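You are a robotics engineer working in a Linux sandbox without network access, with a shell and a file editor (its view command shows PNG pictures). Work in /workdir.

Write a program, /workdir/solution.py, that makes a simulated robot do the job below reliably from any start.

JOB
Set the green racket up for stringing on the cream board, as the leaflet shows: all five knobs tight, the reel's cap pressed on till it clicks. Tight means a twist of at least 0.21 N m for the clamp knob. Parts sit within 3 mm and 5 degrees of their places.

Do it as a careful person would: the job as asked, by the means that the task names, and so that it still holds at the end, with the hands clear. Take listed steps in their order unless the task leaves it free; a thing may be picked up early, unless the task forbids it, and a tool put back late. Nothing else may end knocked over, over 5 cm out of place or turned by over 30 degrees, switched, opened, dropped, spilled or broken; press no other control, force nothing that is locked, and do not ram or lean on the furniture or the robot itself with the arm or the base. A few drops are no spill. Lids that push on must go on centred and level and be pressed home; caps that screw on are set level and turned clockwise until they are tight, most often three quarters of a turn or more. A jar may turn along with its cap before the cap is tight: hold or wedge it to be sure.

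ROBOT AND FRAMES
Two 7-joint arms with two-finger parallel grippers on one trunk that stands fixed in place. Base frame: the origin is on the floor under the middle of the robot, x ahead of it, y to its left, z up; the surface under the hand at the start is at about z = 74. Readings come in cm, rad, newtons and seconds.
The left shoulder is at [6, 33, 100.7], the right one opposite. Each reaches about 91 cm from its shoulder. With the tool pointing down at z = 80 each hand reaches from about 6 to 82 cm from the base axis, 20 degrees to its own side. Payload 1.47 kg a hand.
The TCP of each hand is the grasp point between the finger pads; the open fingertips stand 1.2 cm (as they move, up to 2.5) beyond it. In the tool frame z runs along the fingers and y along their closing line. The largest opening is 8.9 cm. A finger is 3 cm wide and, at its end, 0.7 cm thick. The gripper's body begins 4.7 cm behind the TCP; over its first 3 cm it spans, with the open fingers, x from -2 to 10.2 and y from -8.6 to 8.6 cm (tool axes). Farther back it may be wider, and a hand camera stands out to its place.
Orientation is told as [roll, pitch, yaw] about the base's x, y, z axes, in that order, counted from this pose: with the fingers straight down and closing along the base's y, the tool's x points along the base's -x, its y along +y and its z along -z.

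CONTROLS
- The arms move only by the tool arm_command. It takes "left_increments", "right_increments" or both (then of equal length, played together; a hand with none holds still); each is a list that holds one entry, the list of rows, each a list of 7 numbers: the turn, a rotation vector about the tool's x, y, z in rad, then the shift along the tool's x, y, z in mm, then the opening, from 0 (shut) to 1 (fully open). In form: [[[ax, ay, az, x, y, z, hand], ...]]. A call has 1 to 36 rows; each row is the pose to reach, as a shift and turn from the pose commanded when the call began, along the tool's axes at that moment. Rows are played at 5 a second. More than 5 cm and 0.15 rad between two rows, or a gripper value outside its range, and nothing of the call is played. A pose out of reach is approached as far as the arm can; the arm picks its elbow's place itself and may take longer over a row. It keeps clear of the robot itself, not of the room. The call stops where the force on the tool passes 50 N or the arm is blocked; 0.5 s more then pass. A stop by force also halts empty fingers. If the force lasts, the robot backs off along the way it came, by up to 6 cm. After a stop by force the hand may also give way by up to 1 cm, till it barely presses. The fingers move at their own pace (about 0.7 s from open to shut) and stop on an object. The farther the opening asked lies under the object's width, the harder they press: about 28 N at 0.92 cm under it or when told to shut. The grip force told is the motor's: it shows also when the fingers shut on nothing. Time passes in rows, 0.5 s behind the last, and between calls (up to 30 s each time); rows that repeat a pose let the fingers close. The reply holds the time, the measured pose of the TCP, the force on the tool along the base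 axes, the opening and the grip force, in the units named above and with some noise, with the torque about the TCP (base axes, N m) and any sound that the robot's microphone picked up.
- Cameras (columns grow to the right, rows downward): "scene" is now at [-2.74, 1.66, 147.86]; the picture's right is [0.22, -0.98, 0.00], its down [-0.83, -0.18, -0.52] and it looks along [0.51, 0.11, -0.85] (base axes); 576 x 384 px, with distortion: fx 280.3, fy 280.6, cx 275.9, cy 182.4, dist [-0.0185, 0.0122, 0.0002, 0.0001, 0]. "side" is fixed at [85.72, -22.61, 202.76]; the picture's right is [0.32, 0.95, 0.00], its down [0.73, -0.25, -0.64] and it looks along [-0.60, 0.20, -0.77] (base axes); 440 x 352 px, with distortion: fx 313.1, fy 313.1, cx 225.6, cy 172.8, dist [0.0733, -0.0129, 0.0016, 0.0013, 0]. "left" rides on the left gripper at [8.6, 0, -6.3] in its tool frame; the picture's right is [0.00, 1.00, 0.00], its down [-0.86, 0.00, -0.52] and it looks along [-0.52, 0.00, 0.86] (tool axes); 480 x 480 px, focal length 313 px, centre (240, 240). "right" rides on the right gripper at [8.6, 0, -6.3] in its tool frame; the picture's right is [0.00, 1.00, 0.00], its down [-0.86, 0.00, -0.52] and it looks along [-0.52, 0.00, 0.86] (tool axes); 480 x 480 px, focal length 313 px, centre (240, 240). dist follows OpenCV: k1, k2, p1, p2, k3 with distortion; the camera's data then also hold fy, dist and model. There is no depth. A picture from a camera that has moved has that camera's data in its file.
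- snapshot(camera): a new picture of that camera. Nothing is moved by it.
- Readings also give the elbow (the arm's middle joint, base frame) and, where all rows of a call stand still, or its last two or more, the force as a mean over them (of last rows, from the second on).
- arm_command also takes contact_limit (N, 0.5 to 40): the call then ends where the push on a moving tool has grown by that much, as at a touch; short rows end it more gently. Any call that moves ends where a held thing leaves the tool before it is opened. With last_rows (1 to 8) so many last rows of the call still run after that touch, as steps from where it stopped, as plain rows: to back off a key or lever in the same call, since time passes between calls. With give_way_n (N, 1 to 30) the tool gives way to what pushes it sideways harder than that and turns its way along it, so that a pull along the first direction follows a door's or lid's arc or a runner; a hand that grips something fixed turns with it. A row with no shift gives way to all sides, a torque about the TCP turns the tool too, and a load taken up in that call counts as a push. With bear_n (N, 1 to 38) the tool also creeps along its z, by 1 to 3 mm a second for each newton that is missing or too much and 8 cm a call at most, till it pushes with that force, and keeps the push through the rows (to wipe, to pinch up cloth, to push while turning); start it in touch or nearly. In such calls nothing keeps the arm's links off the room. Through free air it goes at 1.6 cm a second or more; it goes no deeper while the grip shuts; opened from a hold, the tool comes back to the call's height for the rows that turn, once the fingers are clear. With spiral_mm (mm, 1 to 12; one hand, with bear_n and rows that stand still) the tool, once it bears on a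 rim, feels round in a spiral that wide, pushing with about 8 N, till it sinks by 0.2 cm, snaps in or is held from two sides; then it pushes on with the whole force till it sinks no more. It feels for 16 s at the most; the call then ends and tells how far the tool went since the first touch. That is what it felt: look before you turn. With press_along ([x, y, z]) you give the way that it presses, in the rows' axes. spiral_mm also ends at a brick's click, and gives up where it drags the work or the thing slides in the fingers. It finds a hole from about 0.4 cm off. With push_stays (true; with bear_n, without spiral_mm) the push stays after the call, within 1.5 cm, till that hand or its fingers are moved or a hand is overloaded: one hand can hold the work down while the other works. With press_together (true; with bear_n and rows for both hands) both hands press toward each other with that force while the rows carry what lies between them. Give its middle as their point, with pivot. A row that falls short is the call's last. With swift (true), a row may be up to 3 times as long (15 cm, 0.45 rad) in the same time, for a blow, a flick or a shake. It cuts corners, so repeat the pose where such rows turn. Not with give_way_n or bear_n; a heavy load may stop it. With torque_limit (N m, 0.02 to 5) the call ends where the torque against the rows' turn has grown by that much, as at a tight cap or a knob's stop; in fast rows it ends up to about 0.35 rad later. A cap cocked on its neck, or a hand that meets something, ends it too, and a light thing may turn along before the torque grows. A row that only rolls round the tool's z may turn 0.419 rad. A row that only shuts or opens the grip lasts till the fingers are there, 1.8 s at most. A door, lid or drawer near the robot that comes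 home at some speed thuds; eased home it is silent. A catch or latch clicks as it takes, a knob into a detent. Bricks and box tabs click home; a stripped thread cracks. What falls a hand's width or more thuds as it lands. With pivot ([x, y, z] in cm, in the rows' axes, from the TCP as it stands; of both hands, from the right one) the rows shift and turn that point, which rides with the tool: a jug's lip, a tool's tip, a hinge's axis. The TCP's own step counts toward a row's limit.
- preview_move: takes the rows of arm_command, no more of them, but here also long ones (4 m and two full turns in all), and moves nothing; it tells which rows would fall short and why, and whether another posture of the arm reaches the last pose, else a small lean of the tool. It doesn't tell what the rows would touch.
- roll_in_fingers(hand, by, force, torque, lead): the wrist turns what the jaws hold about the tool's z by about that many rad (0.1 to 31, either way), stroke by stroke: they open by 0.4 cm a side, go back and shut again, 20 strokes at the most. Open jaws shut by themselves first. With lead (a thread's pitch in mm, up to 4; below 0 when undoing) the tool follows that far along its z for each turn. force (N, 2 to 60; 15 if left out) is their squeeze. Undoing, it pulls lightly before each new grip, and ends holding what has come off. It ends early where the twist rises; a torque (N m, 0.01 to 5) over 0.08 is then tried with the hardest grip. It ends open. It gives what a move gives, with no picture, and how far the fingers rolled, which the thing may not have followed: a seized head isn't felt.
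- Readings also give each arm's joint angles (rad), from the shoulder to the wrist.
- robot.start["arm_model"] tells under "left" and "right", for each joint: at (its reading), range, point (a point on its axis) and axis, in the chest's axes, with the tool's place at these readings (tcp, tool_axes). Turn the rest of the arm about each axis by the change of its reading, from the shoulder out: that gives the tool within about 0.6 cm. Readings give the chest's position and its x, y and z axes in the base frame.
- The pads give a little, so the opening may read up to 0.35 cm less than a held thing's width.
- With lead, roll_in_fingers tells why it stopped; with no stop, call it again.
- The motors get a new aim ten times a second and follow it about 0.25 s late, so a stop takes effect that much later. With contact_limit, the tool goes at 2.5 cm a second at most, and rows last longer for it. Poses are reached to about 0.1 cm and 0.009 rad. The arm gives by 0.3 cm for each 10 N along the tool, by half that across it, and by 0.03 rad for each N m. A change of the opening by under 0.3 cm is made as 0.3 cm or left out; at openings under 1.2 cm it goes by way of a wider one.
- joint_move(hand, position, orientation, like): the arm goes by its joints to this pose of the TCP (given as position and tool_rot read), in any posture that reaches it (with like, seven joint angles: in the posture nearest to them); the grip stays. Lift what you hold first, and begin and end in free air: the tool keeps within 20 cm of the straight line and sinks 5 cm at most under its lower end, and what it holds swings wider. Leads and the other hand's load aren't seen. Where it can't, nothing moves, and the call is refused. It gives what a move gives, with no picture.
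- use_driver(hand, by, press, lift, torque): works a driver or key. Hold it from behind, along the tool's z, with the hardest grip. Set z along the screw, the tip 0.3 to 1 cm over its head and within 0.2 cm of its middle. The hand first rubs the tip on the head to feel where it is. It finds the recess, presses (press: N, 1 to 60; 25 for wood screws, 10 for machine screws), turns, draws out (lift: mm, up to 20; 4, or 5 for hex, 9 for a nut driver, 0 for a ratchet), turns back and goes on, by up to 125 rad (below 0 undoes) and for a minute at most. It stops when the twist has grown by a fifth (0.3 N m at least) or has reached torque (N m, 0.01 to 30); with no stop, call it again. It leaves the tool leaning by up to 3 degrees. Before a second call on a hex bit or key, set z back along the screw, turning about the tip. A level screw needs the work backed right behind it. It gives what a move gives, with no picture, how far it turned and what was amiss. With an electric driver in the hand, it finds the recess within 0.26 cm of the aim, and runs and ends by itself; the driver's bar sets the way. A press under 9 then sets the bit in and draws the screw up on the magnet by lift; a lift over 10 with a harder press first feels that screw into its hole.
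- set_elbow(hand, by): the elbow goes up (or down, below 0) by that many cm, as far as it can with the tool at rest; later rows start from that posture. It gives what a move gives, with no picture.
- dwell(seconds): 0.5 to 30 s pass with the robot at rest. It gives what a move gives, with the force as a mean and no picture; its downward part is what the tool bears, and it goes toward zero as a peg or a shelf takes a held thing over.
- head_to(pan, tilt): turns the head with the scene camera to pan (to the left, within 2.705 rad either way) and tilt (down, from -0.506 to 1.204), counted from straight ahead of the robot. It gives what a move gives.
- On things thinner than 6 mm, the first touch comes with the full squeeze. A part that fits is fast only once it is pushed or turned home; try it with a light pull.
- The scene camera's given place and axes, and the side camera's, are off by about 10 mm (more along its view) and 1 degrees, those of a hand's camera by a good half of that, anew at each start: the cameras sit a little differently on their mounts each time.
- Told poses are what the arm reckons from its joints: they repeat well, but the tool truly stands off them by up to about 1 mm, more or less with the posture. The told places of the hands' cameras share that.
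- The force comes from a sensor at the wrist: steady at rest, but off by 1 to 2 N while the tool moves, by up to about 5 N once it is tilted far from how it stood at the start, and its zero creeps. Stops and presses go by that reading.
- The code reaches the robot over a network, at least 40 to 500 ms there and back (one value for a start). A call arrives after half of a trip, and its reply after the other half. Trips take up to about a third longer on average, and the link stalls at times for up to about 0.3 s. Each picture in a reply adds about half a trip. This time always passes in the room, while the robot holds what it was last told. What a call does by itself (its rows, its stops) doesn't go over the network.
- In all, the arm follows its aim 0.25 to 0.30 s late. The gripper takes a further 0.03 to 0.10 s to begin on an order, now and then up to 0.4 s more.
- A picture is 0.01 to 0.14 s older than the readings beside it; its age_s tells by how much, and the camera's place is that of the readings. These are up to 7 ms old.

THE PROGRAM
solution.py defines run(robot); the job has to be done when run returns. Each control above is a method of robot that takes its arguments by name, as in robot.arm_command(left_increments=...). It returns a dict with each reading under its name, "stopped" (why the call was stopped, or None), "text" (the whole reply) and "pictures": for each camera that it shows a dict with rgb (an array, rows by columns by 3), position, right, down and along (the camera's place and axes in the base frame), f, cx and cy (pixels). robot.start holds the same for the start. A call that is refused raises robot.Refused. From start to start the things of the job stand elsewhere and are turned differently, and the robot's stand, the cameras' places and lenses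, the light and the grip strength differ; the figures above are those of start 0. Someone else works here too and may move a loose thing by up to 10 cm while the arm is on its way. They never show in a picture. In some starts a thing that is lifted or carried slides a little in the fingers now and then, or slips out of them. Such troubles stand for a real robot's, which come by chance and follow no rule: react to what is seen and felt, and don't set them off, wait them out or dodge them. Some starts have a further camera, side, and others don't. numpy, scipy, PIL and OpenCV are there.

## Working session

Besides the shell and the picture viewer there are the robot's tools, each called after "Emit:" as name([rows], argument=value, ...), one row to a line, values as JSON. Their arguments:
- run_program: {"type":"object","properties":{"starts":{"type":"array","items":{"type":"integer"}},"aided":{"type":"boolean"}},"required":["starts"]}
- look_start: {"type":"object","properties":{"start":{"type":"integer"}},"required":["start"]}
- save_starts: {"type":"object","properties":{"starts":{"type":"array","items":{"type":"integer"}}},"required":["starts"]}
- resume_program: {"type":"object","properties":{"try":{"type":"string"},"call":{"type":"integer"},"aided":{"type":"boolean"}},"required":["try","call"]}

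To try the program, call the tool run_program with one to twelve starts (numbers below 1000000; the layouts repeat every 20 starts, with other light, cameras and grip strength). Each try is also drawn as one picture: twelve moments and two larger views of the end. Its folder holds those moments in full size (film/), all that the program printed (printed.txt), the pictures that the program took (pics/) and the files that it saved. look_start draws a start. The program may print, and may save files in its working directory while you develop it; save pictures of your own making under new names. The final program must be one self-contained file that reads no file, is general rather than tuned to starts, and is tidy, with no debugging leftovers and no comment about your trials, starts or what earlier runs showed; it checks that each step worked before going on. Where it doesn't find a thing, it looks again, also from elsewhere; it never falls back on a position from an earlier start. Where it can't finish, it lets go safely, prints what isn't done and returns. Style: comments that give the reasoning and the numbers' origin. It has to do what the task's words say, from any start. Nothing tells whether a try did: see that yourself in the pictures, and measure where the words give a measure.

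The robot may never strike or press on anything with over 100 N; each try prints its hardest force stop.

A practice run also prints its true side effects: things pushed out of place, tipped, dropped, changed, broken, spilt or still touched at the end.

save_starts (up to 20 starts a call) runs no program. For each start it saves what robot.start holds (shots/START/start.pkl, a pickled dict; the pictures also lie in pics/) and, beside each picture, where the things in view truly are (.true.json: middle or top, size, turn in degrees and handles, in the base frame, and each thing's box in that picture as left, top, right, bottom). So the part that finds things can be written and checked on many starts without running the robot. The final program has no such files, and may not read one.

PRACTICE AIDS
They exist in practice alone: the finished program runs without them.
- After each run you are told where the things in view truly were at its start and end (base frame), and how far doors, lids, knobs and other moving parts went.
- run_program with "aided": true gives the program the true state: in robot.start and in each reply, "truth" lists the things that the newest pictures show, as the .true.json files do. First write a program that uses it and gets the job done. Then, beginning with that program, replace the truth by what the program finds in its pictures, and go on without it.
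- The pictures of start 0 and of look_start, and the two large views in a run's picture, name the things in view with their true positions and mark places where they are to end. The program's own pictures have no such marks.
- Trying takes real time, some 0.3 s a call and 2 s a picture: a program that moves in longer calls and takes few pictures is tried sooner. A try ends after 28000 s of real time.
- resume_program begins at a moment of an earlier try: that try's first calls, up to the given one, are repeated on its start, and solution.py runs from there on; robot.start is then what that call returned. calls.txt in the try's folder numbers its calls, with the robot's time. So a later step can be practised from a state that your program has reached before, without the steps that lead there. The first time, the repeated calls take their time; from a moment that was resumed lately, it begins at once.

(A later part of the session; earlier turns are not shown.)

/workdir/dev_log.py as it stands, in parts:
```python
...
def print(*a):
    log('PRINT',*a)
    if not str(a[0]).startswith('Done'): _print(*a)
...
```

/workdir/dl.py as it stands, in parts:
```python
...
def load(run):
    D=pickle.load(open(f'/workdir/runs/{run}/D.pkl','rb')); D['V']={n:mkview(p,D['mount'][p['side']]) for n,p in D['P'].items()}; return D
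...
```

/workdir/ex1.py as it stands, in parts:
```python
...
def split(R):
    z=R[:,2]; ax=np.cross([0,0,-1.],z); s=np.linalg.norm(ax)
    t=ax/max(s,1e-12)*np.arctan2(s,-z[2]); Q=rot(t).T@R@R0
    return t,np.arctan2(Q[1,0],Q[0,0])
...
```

```bash
cd /workdir && cat > endv.py <<'E'
import sys,glob,cv2,numpy as np
ims=[]
for d in sys.argv[1:]:
    f=sorted(glob.glob(f'runs/{d}/film/*.png'))[-1]; im=cv2.imread(f)
    hsv=cv2.cvtColor(im,cv2.COLOR_BGR2HSV); m=((abs(hsv[...,0].astype(int)-110)<8)&(hsv[...,1]>140)&(hsv[...,2]>60)).astype(np.uint8)
    n,l,s,c=cv2.connectedComponentsWithStats(m); k=1+np.argmax(s[1:,4]) if n>1 else 0; x,y=c[k].astype(int)
    im=cv2.copyMakeBorder(im,100,100,100,100,0)[y+100-40:y+100+85,x+100-45:x+100+135]
    im=cv2.resize(im,None,fx=3,fy=3,interpolation=cv2.INTER_CUBIC); cv2.putText(im,d[-3:],(5,22),0,.8,(255,255,255),2); ims.append(im)
while len(ims)%3: ims.append(ims[0]*0)
cv2.imwrite('v/a.png',np.vstack([np.hstack(ims[i:i+3]) for i in range(0,len(ims),3)]))
E
python3 endv.py 031_start605 031_start606 031_start609 031_start615 031_start616; ls runs/031_start609/pics | wc -l
```

```text
222
```

View /workdir/v/a.png

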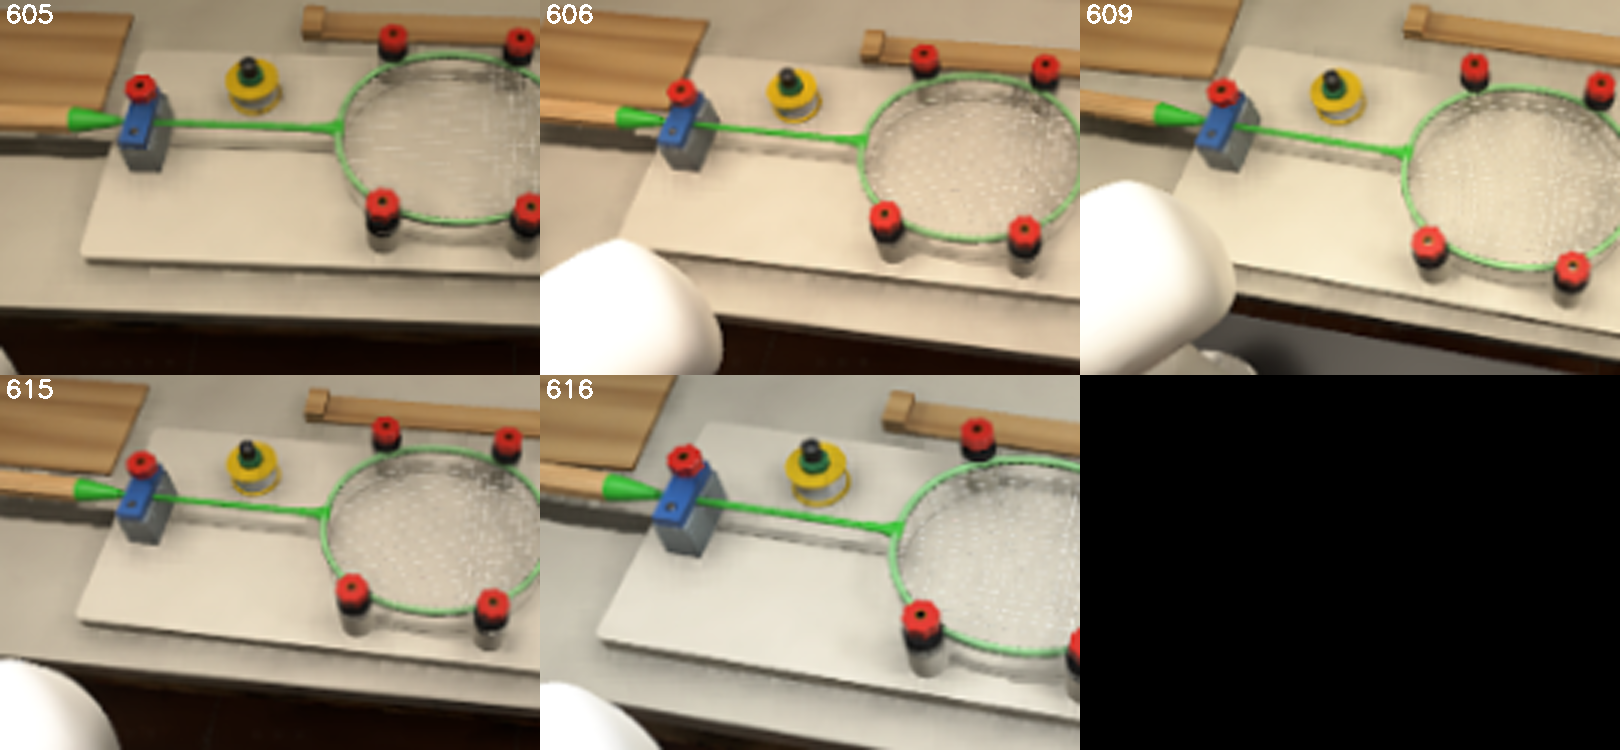

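Emit:
run_program(starts=[617,618,619,601,614], aided=false)

```text
start 617: the program ran to its end; ended at 2634 s after 1837 calls; force stops 0; side effects: none; picture: runs/032_start617/film.png
truly, at the start (base frame, cm): stringing board middle [36.6, 8.5, 78.3], turned -89.0 degrees; part-strung racket middle [55.8, -9.4, 77.1], turned -90.0 degrees; frame post middle [38.3, -24.1, 77.1], turned -90.0 degrees; clamp pad middle [26.7, -24.1, 75.3], turned -90.0 degrees; frame post middle [38.3, -29.9, 77.1], turned -90.0 degrees; clamp pad middle [40.5, -50.9, 74.5], turned -153.0 degrees; frame post middle [38.3, -35.7, 77.1], turned -90.0 degrees; clamp pad middle [26.9, -29.4, 75.3], turned 57.0 degrees; frame post middle [30.8, -47.0, 76.3], turned -66.0 degrees; clamp pad middle [26.7, -41.5, 75.3], turned -90.0 degrees; shaft saddle middle [37.3, 58.9, 76.2], turned 3.0 degrees; shaft bar middle [52.5, 48.0, 75.4], turned -90.0 degrees; string reel middle [31.0, 43.6, 75.5], turned -175.0 degrees; brake ring middle [29.9, 54.6, 74.4], turned -84.0 degrees; clamp knob middle [39.8, -41.0, 75.7], turned -91.0 degrees; clamp knob middle [32.5, -29.9, 75.7], turned 90.0 degrees
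truly, at the end (base frame, cm): stringing board middle [36.6, 8.5, 78.3], turned -89.0 degrees; part-strung racket middle [36.5, 18.4, 80.1], turned -89.0 degrees; frame post middle [47.1, 4.3, 78.4], turned 166.0 degrees; clamp pad middle [47.0, 4.3, 81.2], turned 157.0 degrees; frame post middle [26.3, 3.9, 78.4], turned -164.0 degrees; clamp pad middle [26.6, -9.8, 81.2], turned 113.0 degrees; frame post middle [26.6, -9.8, 78.4], turned 166.0 degrees; clamp pad middle [47.5, -9.4, 81.2], turned -37.0 degrees; frame post middle [47.5, -9.3, 78.4], turned 145.0 degrees; clamp pad middle [26.3, 3.8, 81.2], turned 150.0 degrees; shaft saddle middle [36.2, 29.4, 78.3], turned 91.0 degrees; shaft bar middle [36.1, 29.4, 81.1], turned 91.0 degrees; string reel middle [43.6, 19.6, 77.6], turned 96.0 degrees; brake ring middle [43.5, 19.7, 79.5], turned 133.0 degrees; clamp knob middle [38.3, 29.5, 82.7], turned -66.0 degrees; clamp knob middle [26.3, 3.8, 82.6], turned 130.0 degrees
The racket is set up for stringing.

start 618: the program ran to its end; ended at 2646 s after 1398 calls; force stops 0; side effects: none; picture: runs/032_start618/film.png
truly, at the start (base frame, cm): stringing board middle [34.9, 22.9, 78.3], turned -89.0 degrees; part-strung racket middle [56.9, 3.7, 77.1], turned -89.0 degrees; frame post middle [38.3, -9.1, 77.1], turned -90.0 degrees; clamp pad middle [26.5, -7.0, 75.3], turned 32.0 degrees; frame post middle [39.9, -14.7, 77.1], turned 170.0 degrees; clamp pad middle [24.4, -15.4, 75.3], turned 13.0 degrees; frame post middle [38.3, -20.7, 77.1], turned -90.0 degrees; clamp pad middle [39.3, -36.2, 74.5], turned 23.0 degrees; frame post middle [32.0, -31.9, 76.3], turned 105.0 degrees; clamp pad middle [27.3, -24.5, 75.3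], turned -111.0 degrees; shaft saddle middle [31.9, 67.2, 76.2], turned -18.0 degrees; shaft bar middle [53.4, 63.1, 75.4], turned -85.0 degrees; string reel middle [34.9, 57.2, 75.5], turned -152.0 degrees; brake ring middle [38.1, 72.2, 74.4], turned -75.0 degrees; clamp knob middle [32.5, -9.1, 75.7], turned 90.0 degrees; clamp knob middle [32.5, -14.9, 75.7], turned 90.0 degrees
truly, at the end (base frame, cm): stringing board middle [34.9, 22.9, 78.3], turned -89.0 degrees; part-strung racket middle [34.7, 32.8, 80.1], turned -89.0 degrees; frame post middle [45.4, 18.7, 78.4], turned 166.0 degrees; clamp pad middle [45.3, 18.7, 81.2], turned -73.0 degrees; frame post middle [45.7, 5.0, 78.4], turned 81.0 degrees; clamp pad middle [45.7, 5.0, 81.2], turned 158.0 degrees; frame post middle [24.6, 18.2, 78.4], turned 91.0 degrees; clamp pad middle [24.9, 4.6, 81.2], turned -67.0 degrees; frame post middle [24.9, 4.6, 78.4], turned 41.0 degrees; clamp pad middle [24.6, 18.2, 81.2], turned 68.0 degrees; shaft saddle middle [34.4, 43.9, 78.3], turned 91.0 degrees; shaft bar middle [34.5, 43.9, 81.1], turned 91.0 degrees; string reel middle [41.8, 34.0, 77.6], turned -46.0 degrees; brake ring middle [41.8, 34.0, 79.5], turned -144.0 degrees; clamp knob middle [45.4, 18.7, 82.6], turned 148.0 degrees; clamp knob middle [24.6, 18.2, 82.6], turned 46.0 degrees
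Trying again, since a ring was not where it had been seen.
The racket is set up for stringing.

start 619: the program ran to its end; ended at 2437 s after 1417 calls; force stops 0; side effects: none; picture: runs/032_start619/film.png
truly, at the start (base frame, cm): stringing board middle [62.7, 13.5, 78.3], turned -88.0 degrees; part-strung racket middle [81.0, -7.1, 77.1], turned -90.0 degrees; frame post middle [63.3, -19.1, 77.1], turned -90.0 degrees; clamp pad middle [47.7, -20.5, 75.0], turned 19.0 degrees; frame post middle [63.3, -24.9, 77.1], turned -90.0 degrees; clamp pad middle [52.5, -29.3, 75.3], turned 96.0 degrees; frame post middle [66.4, -29.8, 77.1], turned -168.0 degrees; clamp pad middle [55.2, -44.9, 74.5], turned -5.0 degrees; frame post middle [66.4, -38.8, 77.1], turned 44.0 degrees; clamp pad middle [48.3, -37.5, 75.2], turned 11.0 degrees; shaft saddle middle [80.5, 62.6, 77.0], turned 148.0 degrees; shaft bar middle [77.5, 53.0, 75.4], turned -90.0 degrees; string reel middle [67.5, 44.7, 76.3], turned 169.0 degrees; brake ring middle [71.1, 63.3, 75.2], turned -127.0 degrees; clamp knob middle [57.5, -19.1, 75.7], turned 90.0 degrees; clamp knob middle [57.5, -24.9, 75.7], turned 90.0 degrees
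truly, at the end (base frame, cm): stringing board middle [62.6, 13.5, 78.3], turned -88.0 degrees; part-strung racket middle [62.3, 23.3, 80.1], turned -88.0 degrees; frame post middle [73.2, 9.4, 78.4], turned -29.0 degrees; clamp pad middle [73.2, 9.4, 81.2], turned 173.0 degrees; frame post middle [73.7, -4.2, 78.4], turned 130.0 degrees; clamp pad middle [73.7, -4.3, 81.2], turned 83.0 degrees; frame post middle [52.4, 8.6, 78.4], turned 54.0 degrees; clamp pad middle [52.4, 8.6, 81.2], turned -171.0 degrees; frame post middle [52.9, -4.9, 78.4], turned -82.0 degrees; clamp pad middle [52.8, -4.9, 81.2], turned -127.0 degrees; shaft saddle middle [61.9, 34.5, 78.3], turned -88.0 degrees; shaft bar middle [62.0, 34.4, 81.1], turned 91.0 degrees; string reel middle [69.5, 24.7, 77.6], turned 82.0 degrees; brake ring middle [69.5, 24.8, 79.5], turned 160.0 degrees; clamp knob middle [73.2, 9.4, 82.6], turned 144.0 degrees; clamp knob middle [64.1, 34.5, 82.7], turned 49.0 degrees
The racket is set up for stringing.

start 601: the program ran to its end; ended at 2405 s after 1509 calls; force stops 0; side effects: none; picture: runs/032_start601/film.png
truly, at the start (base frame, cm): stringing board middle [60.6, 13.1, 78.3], turned -87.0 degrees; part-strung racket middle [79.1, -3.6, 77.1], turned -90.0 degrees; frame post middle [63.3, -19.1, 77.1], turned -90.0 degrees; clamp pad middle [48.4, -16.3, 75.2], turned 178.0 degrees; frame post middle [63.3, -24.9, 77.1], turned -90.0 degrees; clamp pad middle [53.6, -45.0, 74.5], turned 27.0 degrees; frame post middle [63.3, -30.7, 77.1], turned -90.0 degrees; clamp pad middle [51.3, -21.9, 75.3], turned 71.0 degrees; frame post middle [63.3, -36.5, 77.1], turned -90.0 degrees; clamp pad middle [48.8, -28.8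, 75.3], turned -38.0 degrees; shaft saddle middle [81.3, 61.5, 77.0], turned 66.0 degrees; shaft bar middle [77.5, 53.0, 75.4], turned -90.0 degrees; string reel middle [72.7, 45.5, 76.3], turned -176.0 degrees; brake ring middle [57.3, 54.4, 74.4], turned -107.0 degrees; clamp knob middle [57.5, -19.1, 75.7], turned 90.0 degrees; clamp knob middle [57.5, -24.9, 75.7], turned 90.0 degrees
truly, at the end (base frame, cm): stringing board middle [60.6, 13.1, 78.3], turned -87.0 degrees; part-strung racket middle [60.2, 23.1, 80.1], turned -87.0 degrees; frame post middle [71.3, 9.3, 78.4], turned -42.0 degrees; clamp pad middle [51.1, -5.4, 81.2], turned -170.0 degrees; frame post middle [50.5, 8.2, 78.4], turned 139.0 degrees; clamp pad middle [50.5, 8.2, 81.2], turned -126.0 degrees; frame post middle [71.9, -4.4, 78.4], turned 168.0 degrees; clamp pad middle [71.2, 9.2, 81.2], turned -6.0 degrees; frame post middle [51.2, -5.4, 78.4], turned 152.0 degrees; clamp pad middle [71.9, -4.4, 81.2], turned 174.0 degrees; shaft saddle middle [59.7, 34.1, 78.3], turned 93.0 degrees; shaft bar middle [59.7, 34.2, 81.1], turned 93.0 degrees; string reel middle [67.3, 24.4, 77.6], turned -53.0 degrees; brake ring middle [67.3, 24.4, 79.5], turned 162.0 degrees; clamp knob middle [50.4, 8.2, 82.6], turned 133.0 degrees; clamp knob middle [61.8, 34.2, 82.7], turned 52.0 degrees
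The racket is set up for stringing.

start 614: the program ran to its end; ended at 2813 s after 1746 calls; force stops 0; side effects: none; picture: runs/032_start614/film.png
truly, at the start (base frame, cm): stringing board middle [59.0, 13.3, 78.3], turned -89.0 degrees; part-strung racket middle [81.0, -7.1, 77.1], turned -90.0 degrees; frame post middle [63.3, -19.1, 77.1], turned -90.0 degrees; clamp pad middle [50.4, -16.6, 75.3], turned -104.0 degrees; frame post middle [63.3, -24.9, 77.1], turned -90.0 degrees; clamp pad middle [67.2, -47.8, 74.5], turned 61.0 degrees; frame post middle [63.3, -30.7, 77.1], turned -90.0 degrees; clamp pad middle [48.9, -22.6, 75.3], turned -110.0 degrees; frame post middle [67.7, -39.4, 76.7], turned -168.0 degrees; clamp pad middle [54.2, -47.0, 74.5], turned 91.0 degrees; shaft saddle middle [76.8, 64.3, 76.9], turned 157.0 degrees; shaft bar middle [77.5, 53.0, 75.4], turned -90.0 degrees; string reel middle [66.3, 48.7, 76.2], turned -70.0 degrees; brake ring middle [78.2, 30.1, 74.4], turned -36.0 degrees; clamp knob middle [57.5, -19.1, 75.7], turned 90.0 degrees; clamp knob middle [57.5, -24.9, 75.7], turned 90.0 degrees
truly, at the end (base frame, cm): stringing board middle [59.0, 13.3, 78.3], turned -89.0 degrees; part-strung racket middle [58.9, 23.3, 80.1], turned -89.0 degrees; frame post middle [69.5, 9.0, 78.4], turned -178.0 degrees; clamp pad middle [69.4, 9.1, 81.2], turned 35.0 degrees; frame post middle [48.7, 8.7, 78.4], turned 158.0 degrees; clamp pad middle [48.9, -5.0, 81.2], turned -38.0 degrees; frame post middle [69.7, -4.7, 78.4], turned 167.0 degrees; clamp pad middle [69.6, -4.6, 81.2], turned -143.0 degrees; frame post middle [48.9, -4.9, 78.4], turned -36.0 degrees; clamp pad middle [48.6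, 8.7, 81.2], turned -42.0 degrees; shaft saddle middle [58.7, 34.3, 78.3], turned 91.0 degrees; shaft bar middle [58.7, 34.3, 81.1], turned -89.0 degrees; string reel middle [66.1, 24.4, 77.6], turned -99.0 degrees; brake ring middle [66.0, 24.4, 79.5], turned 144.0 degrees; clamp knob middle [69.4, 9.0, 82.6], turned -144.0 degrees; clamp knob middle [60.9, 34.3, 82.7], turned 69.0 degrees
Trying again, since the left arm was held up on its way.
The racket is set up for stringing.
```

```bash
cd /workdir && sed -i 's/x+100-45:x+100+135/x+100-35:x+100+165/; s/y+100-40:y+100+85/y+100-40:y+100+95/; s/fx=3,fy=3/fx=2.5,fy=2.5/' endv.py && python3 endv.py 032_start617 032_start618 032_start619 032_start601 032_start614
```

```text
(no output)
```

View /workdir/v/a.png

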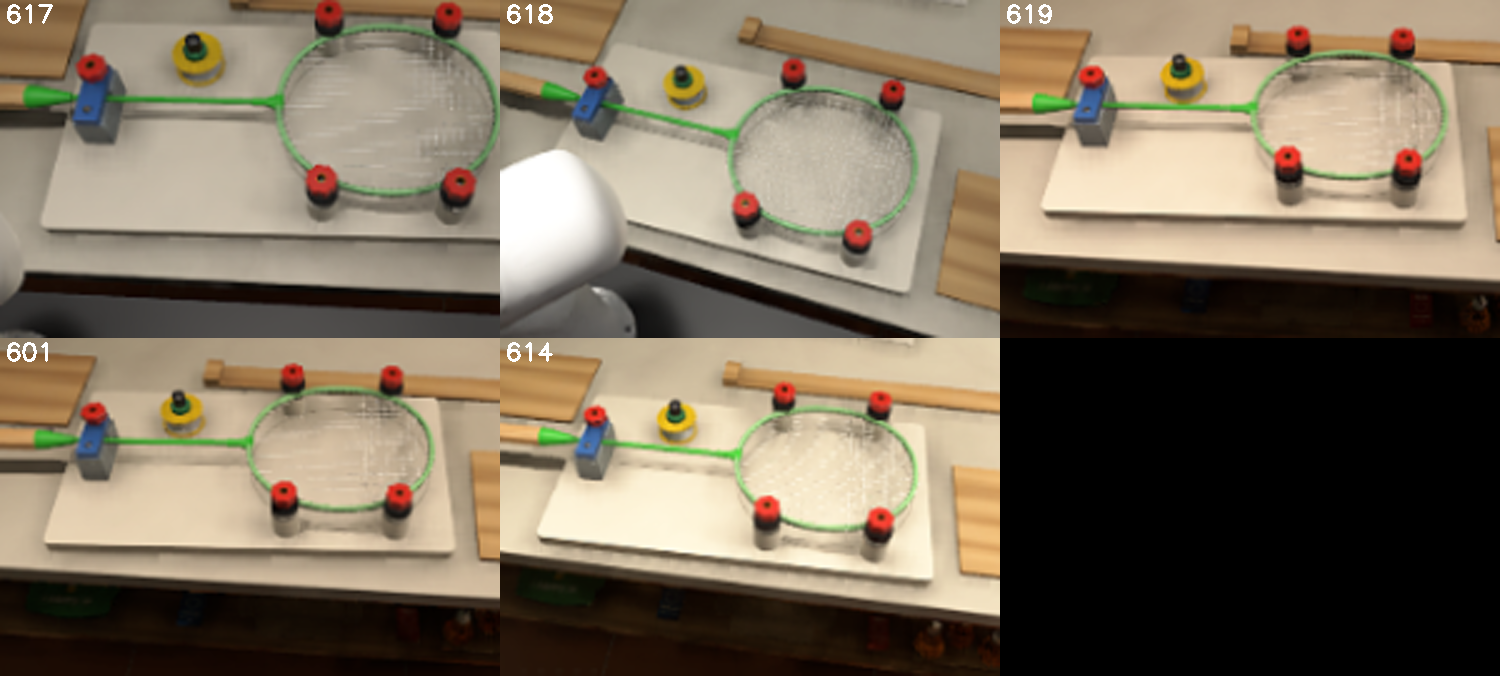

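```bash
cd /workdir && for d in runs/031_* runs/032_*; do cmp -s solution.py $d/solution.py && echo -n "same " || echo -n "DIFF "; done; echo; for d in 032_start614 031_start609; do echo $d; python3 - $d <<'E'
import sys,glob,json,os
d=sys.argv[1]; out=[]
for f in sorted(glob.glob(f'runs/{d}/pics/*.json')):
    if 'true' in f: continue
    j=json.load(open(f)); p=j['position']; n=os.path.basename(f)[:-5]
    out.append(f"{n.replace('_left','L').replace('_right','R')}({p[0]:.0f},{p[1]:.0f},{p[2]:.0f})")
print(' '.join(out[22:] if '614' in d else out[-32:]))
E
done
```

```text
same same same same same same same same same same 
032_start614
072R(70,-45,107) 076R(60,-32,111) 079R(69,-18,107) 083R(46,-21,107) 089R(60,-14,92) 098R(75,12,100) 107R(75,12,97) 1107L(70,48,85) 1115L(41,17,94) 113R(58,-25,90) 121R(77,-0,98) 1291R(51,-25,87) 1299R(41,-7,96) 135R(77,-0,95) 140R(55,-23,89) 148R(55,15,98) 1571R(49,-23,87) 1579R(48,23,89) 1591L(48,23,88) 1599L(52,36,96) 159R(55,15,95) 163R(63,-30,95) 166R(76,-40,96) 170R(62,-48,95) 1725L(59,56,95) 1728L(74,51,96) 1731L(64,39,95) 1737L(72,51,90) 1746L(74,22,95) 1753L(74,22,93) 175R(77,-42,88) 1761L(69,32,84) 1770L(75,22,93) 1777L(76,22,91) 1784L(45,54,86) 1793L(74,22,94) 1804L(74,22,93) 184R(46,0,100) 198R(46,0,98) 202L(79,65,98) 209L(78,66,94) 219L(59,35,101) 222L(51,28,108) 225L(74,22,108) 228L(61,12,112) 231L(64,-4,108) 235L(43,6,108) 241L(49,41,100) 245L(67,42,100) 248L(60,32,103) 251L(67,21,100) 254L(48,23,100) 260L(49,31,91) 267L(67,34,98) 276L(67,34,95) 281R(42,13,108) 284R(60,18,112) 287R(60,14,112) 291R(64,14,112) 294R(57,-4,108) 300R(79,-17,87) 309R(57,13,93) 312R(57,13,90) 331L(46,-2,108) 334L(70,1,110) 338L(58,22,108) 344L(84,53,88) 351L(65,34,98) 359L(65,34,95) 366L(42,-17,86) 373L(77,5,96) 383L(77,5,93) 391R(40,-23,86) 400R(62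,-0,96) 411R(62,-0,93) 418R(45,-47,85) 426R(55,15,96) 441R(55,15,93) 448R(61,-42,85) 456R(56,-0,96) 464R(56,-1,93) 472L(52,-11,86) 482L(70,-1,95) 845R(48,-35,87) 853R(68,3,96)
031_start609
244L(36,17,112) 247L(50,25,108) 250L(29,34,108) 257L(56,-11,88) 265L(34,19,95) 268L(34,19,92) 285L(20,6,108) 289L(44,4,110) 292L(36,27,108) 298L(45,58,86) 307L(43,39,96) 314L(43,39,93) 322L(14,-16,86) 330L(52,9,96) 342L(52,9,93) 349L(30,-17,86) 357L(51,-6,96) 365L(50,-6,93) 374R(32,-36,85) 382R(28,21,96) 390R(28,21,93) 398R(23,-33,88) 406R(41,-17,89) 417R(50,-19,85) 424R(29,8,96) 431R(29,8,93) 440L(41,53,87) 447L(39,20,96) 583L(33,-24,87) 592L(40,7,96) 796L(25,-15,87) 803L(20,21,96)
```

```bash
cd /workdir && ls runs/031_start609/pics/*.png | xargs -n1 basename | sort -n | tail -19 | tr '\n' ' '; python3 - <<'E'
import cv2,numpy as np,glob,os
A=[f'runs/032_start614/pics/{n}_left.png' for n in (209,219,228,235,248,260)]
B=sorted(glob.glob('runs/031_start609/pics/*.png'),key=lambda f:int(os.path.basename(f).split('_')[0]))[-18:-6]
def t(f):
    im=cv2.resize(cv2.imread(f),(250,250),interpolation=cv2.INTER_AREA); cv2.putText(im,f.split('/')[1][-3:]+' '+os.path.basename(f)[:-4],(4,16),0,.5,(255,0,255),1); return im
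ims=[t(f) for f in A+B]
cv2.imwrite('v/a.png',np.vstack([np.hstack(ims[i:i+6]) for i in range(0,18,6)]))
E
sed -n '234,241p' runs/032_start614/calls.txt
```

```text
1562_left.png 1565_left.png 1571_left.png 1579_left.png 1587_left.png 1596_left.png 1599_left.png 1602_left.png 1605_left.png 1608_left.png 1613_left.png 1622_left.png 1634_left.png 1642_left.png 1651_left.png 1659_left.png 1666_left.png 1674_left.png 1685_left.png 234 470.0 s arm_command
235 470.9 s arm_command
236 477.9 s arm_command
237 479.2 s arm_command
238 481.1 s arm_command
239 482.3 s dwell
240 482.4 s snapshot
241 487.6 s joint_move
```

View /workdir/v/a.png

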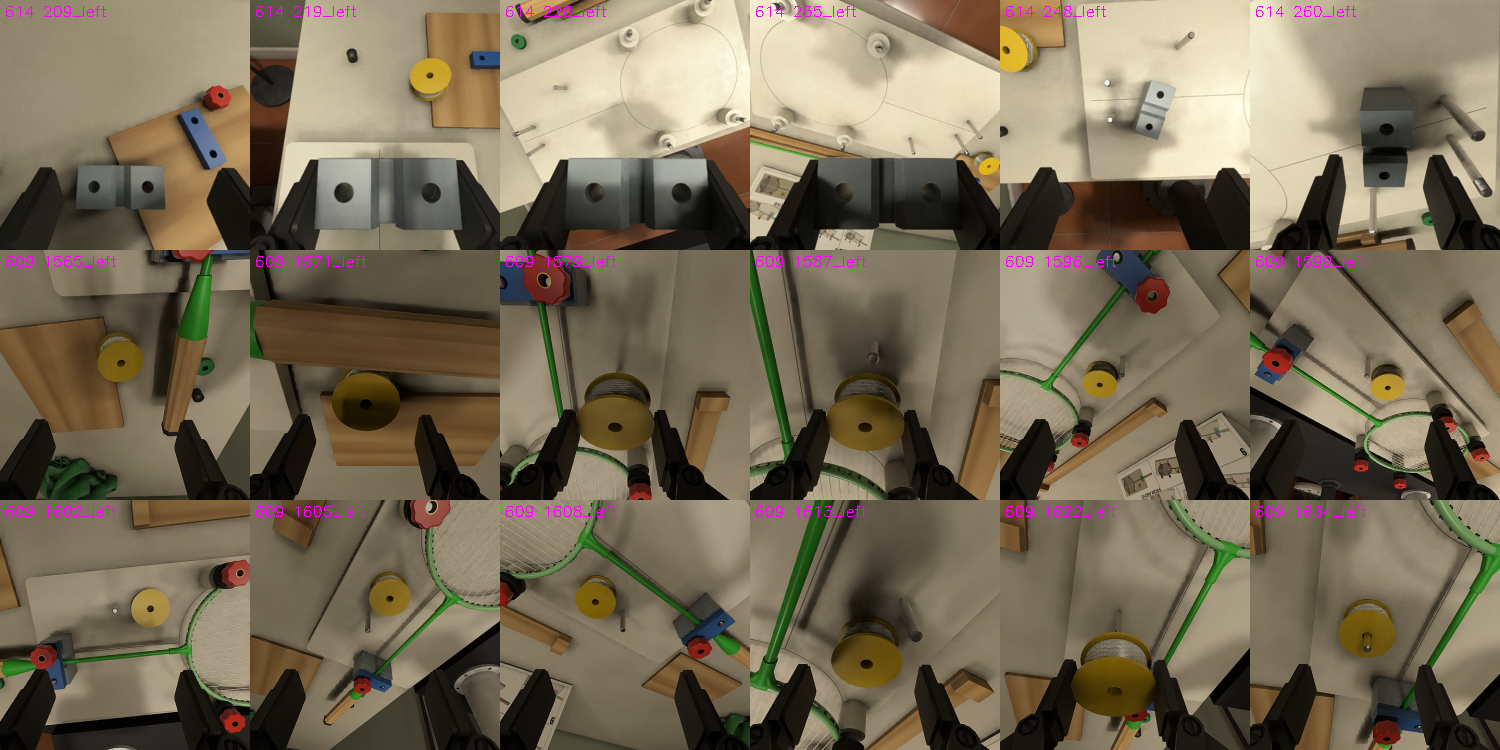

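```bash
cd /workdir && sed -n '208,258p' runs/032_start614/calls.txt | awk '{printf "%s:%s:%s ", $1,$2,substr($4,1,5)}'; echo; ls runs/032_start614/pics/*.png | xargs -n1 basename | sort -n | awk -F_ '$1>200 && $1<270{printf "%s ",$1}'; echo; grep -n "snapshot" runs/032_start614/calls.txt | awk -F: '$1>190 && $1<270{printf "%s ",$1}'
```

```text
208:422.6:snaps 209:425.3:joint 210:426.4:dwell 211:426.6:snaps 212:428.5:joint 213:429.7:dwell 214:429.8:snaps 215:431.8:joint 216:433.0:dwell 217:433.1:snaps 218:435.9:joint 219:437.0:dwell 220:437.2:snaps 221:441.2:arm_c 222:448.0:joint 223:449.0:arm_c 224:450.2:dwell 225:450.3:snaps 226:452.9:arm_c 227:454.2:arm_c 228:457.6:arm_c 229:461.5:arm_c 230:465.7:joint 231:466.9:dwell 232:467.0:snaps 233:468.1:arm_c 234:470.0:arm_c 235:470.9:arm_c 236:477.9:arm_c 237:479.2:arm_c 238:481.1:arm_c 239:482.3:dwell 240:482.4:snaps 241:487.6:joint 242:489.1:arm_c 243:491.9:joint 244:493.1:dwell 245:493.2:snaps 246:496.0:joint 247:497.2:dwell 248:497.4:snaps 249:499.2:joint 250:500.4:dwell 251:500.6:snaps 252:502.4:joint 253:503.5:dwell 254:503.7:snaps 255:506.5:joint 256:507.7:dwell 257:507.8:snaps 258:518.4:arm_c 
202 209 219 222 225 228 231 235 241 245 248 251 254 260 267 
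193 196 199 202 208 211 214 217 220 225 232 240 245 248 251 254 257 263 
```

```bash
cd /workdir && sed -n '176,208p' runs/032_start614/calls.txt | awk '{printf "%s:%s:%s ", $1,$2,substr($4,1,5)}'; echo; python3 - <<'E'
import cv2,numpy as np
A=[f'runs/032_start614/pics/{n}_left.png' for n in (231,235,241)]
cv2.imwrite('v/a.png',np.hstack([cv2.resize(cv2.imread(f),(380,380),interpolation=cv2.INTER_AREA) for f in A]))
E
```

```text
176:360.3:dwell 177:361.5:dwell 178:361.6:snaps 179:365.5:arm_c 180:366.4:arm_c 181:367.9:arm_c 182:371.2:arm_c 183:376.0:arm_c 184:379.1:joint 185:382.1:joint 186:383.3:dwell 187:383.4:snaps 188:385.7:joint 189:386.8:dwell 190:387.0:snaps 191:389.7:joint 192:390.8:dwell 193:391.1:snaps 194:393.4:joint 195:394.6:dwell 196:394.7:snaps 197:397.1:joint 198:398.3:dwell 199:398.4:snaps 200:401.1:joint 201:402.2:dwell 202:402.4:snaps 203:416.6:joint 204:418.3:arm_c 205:419.2:arm_c 206:421.3:joint 207:422.4:dwell 208:422.6:snaps 
```

View /workdir/v/a.png

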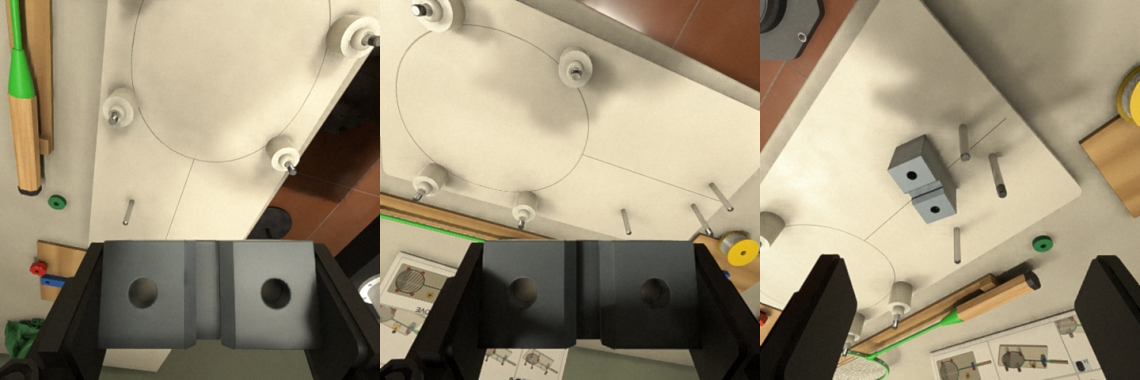

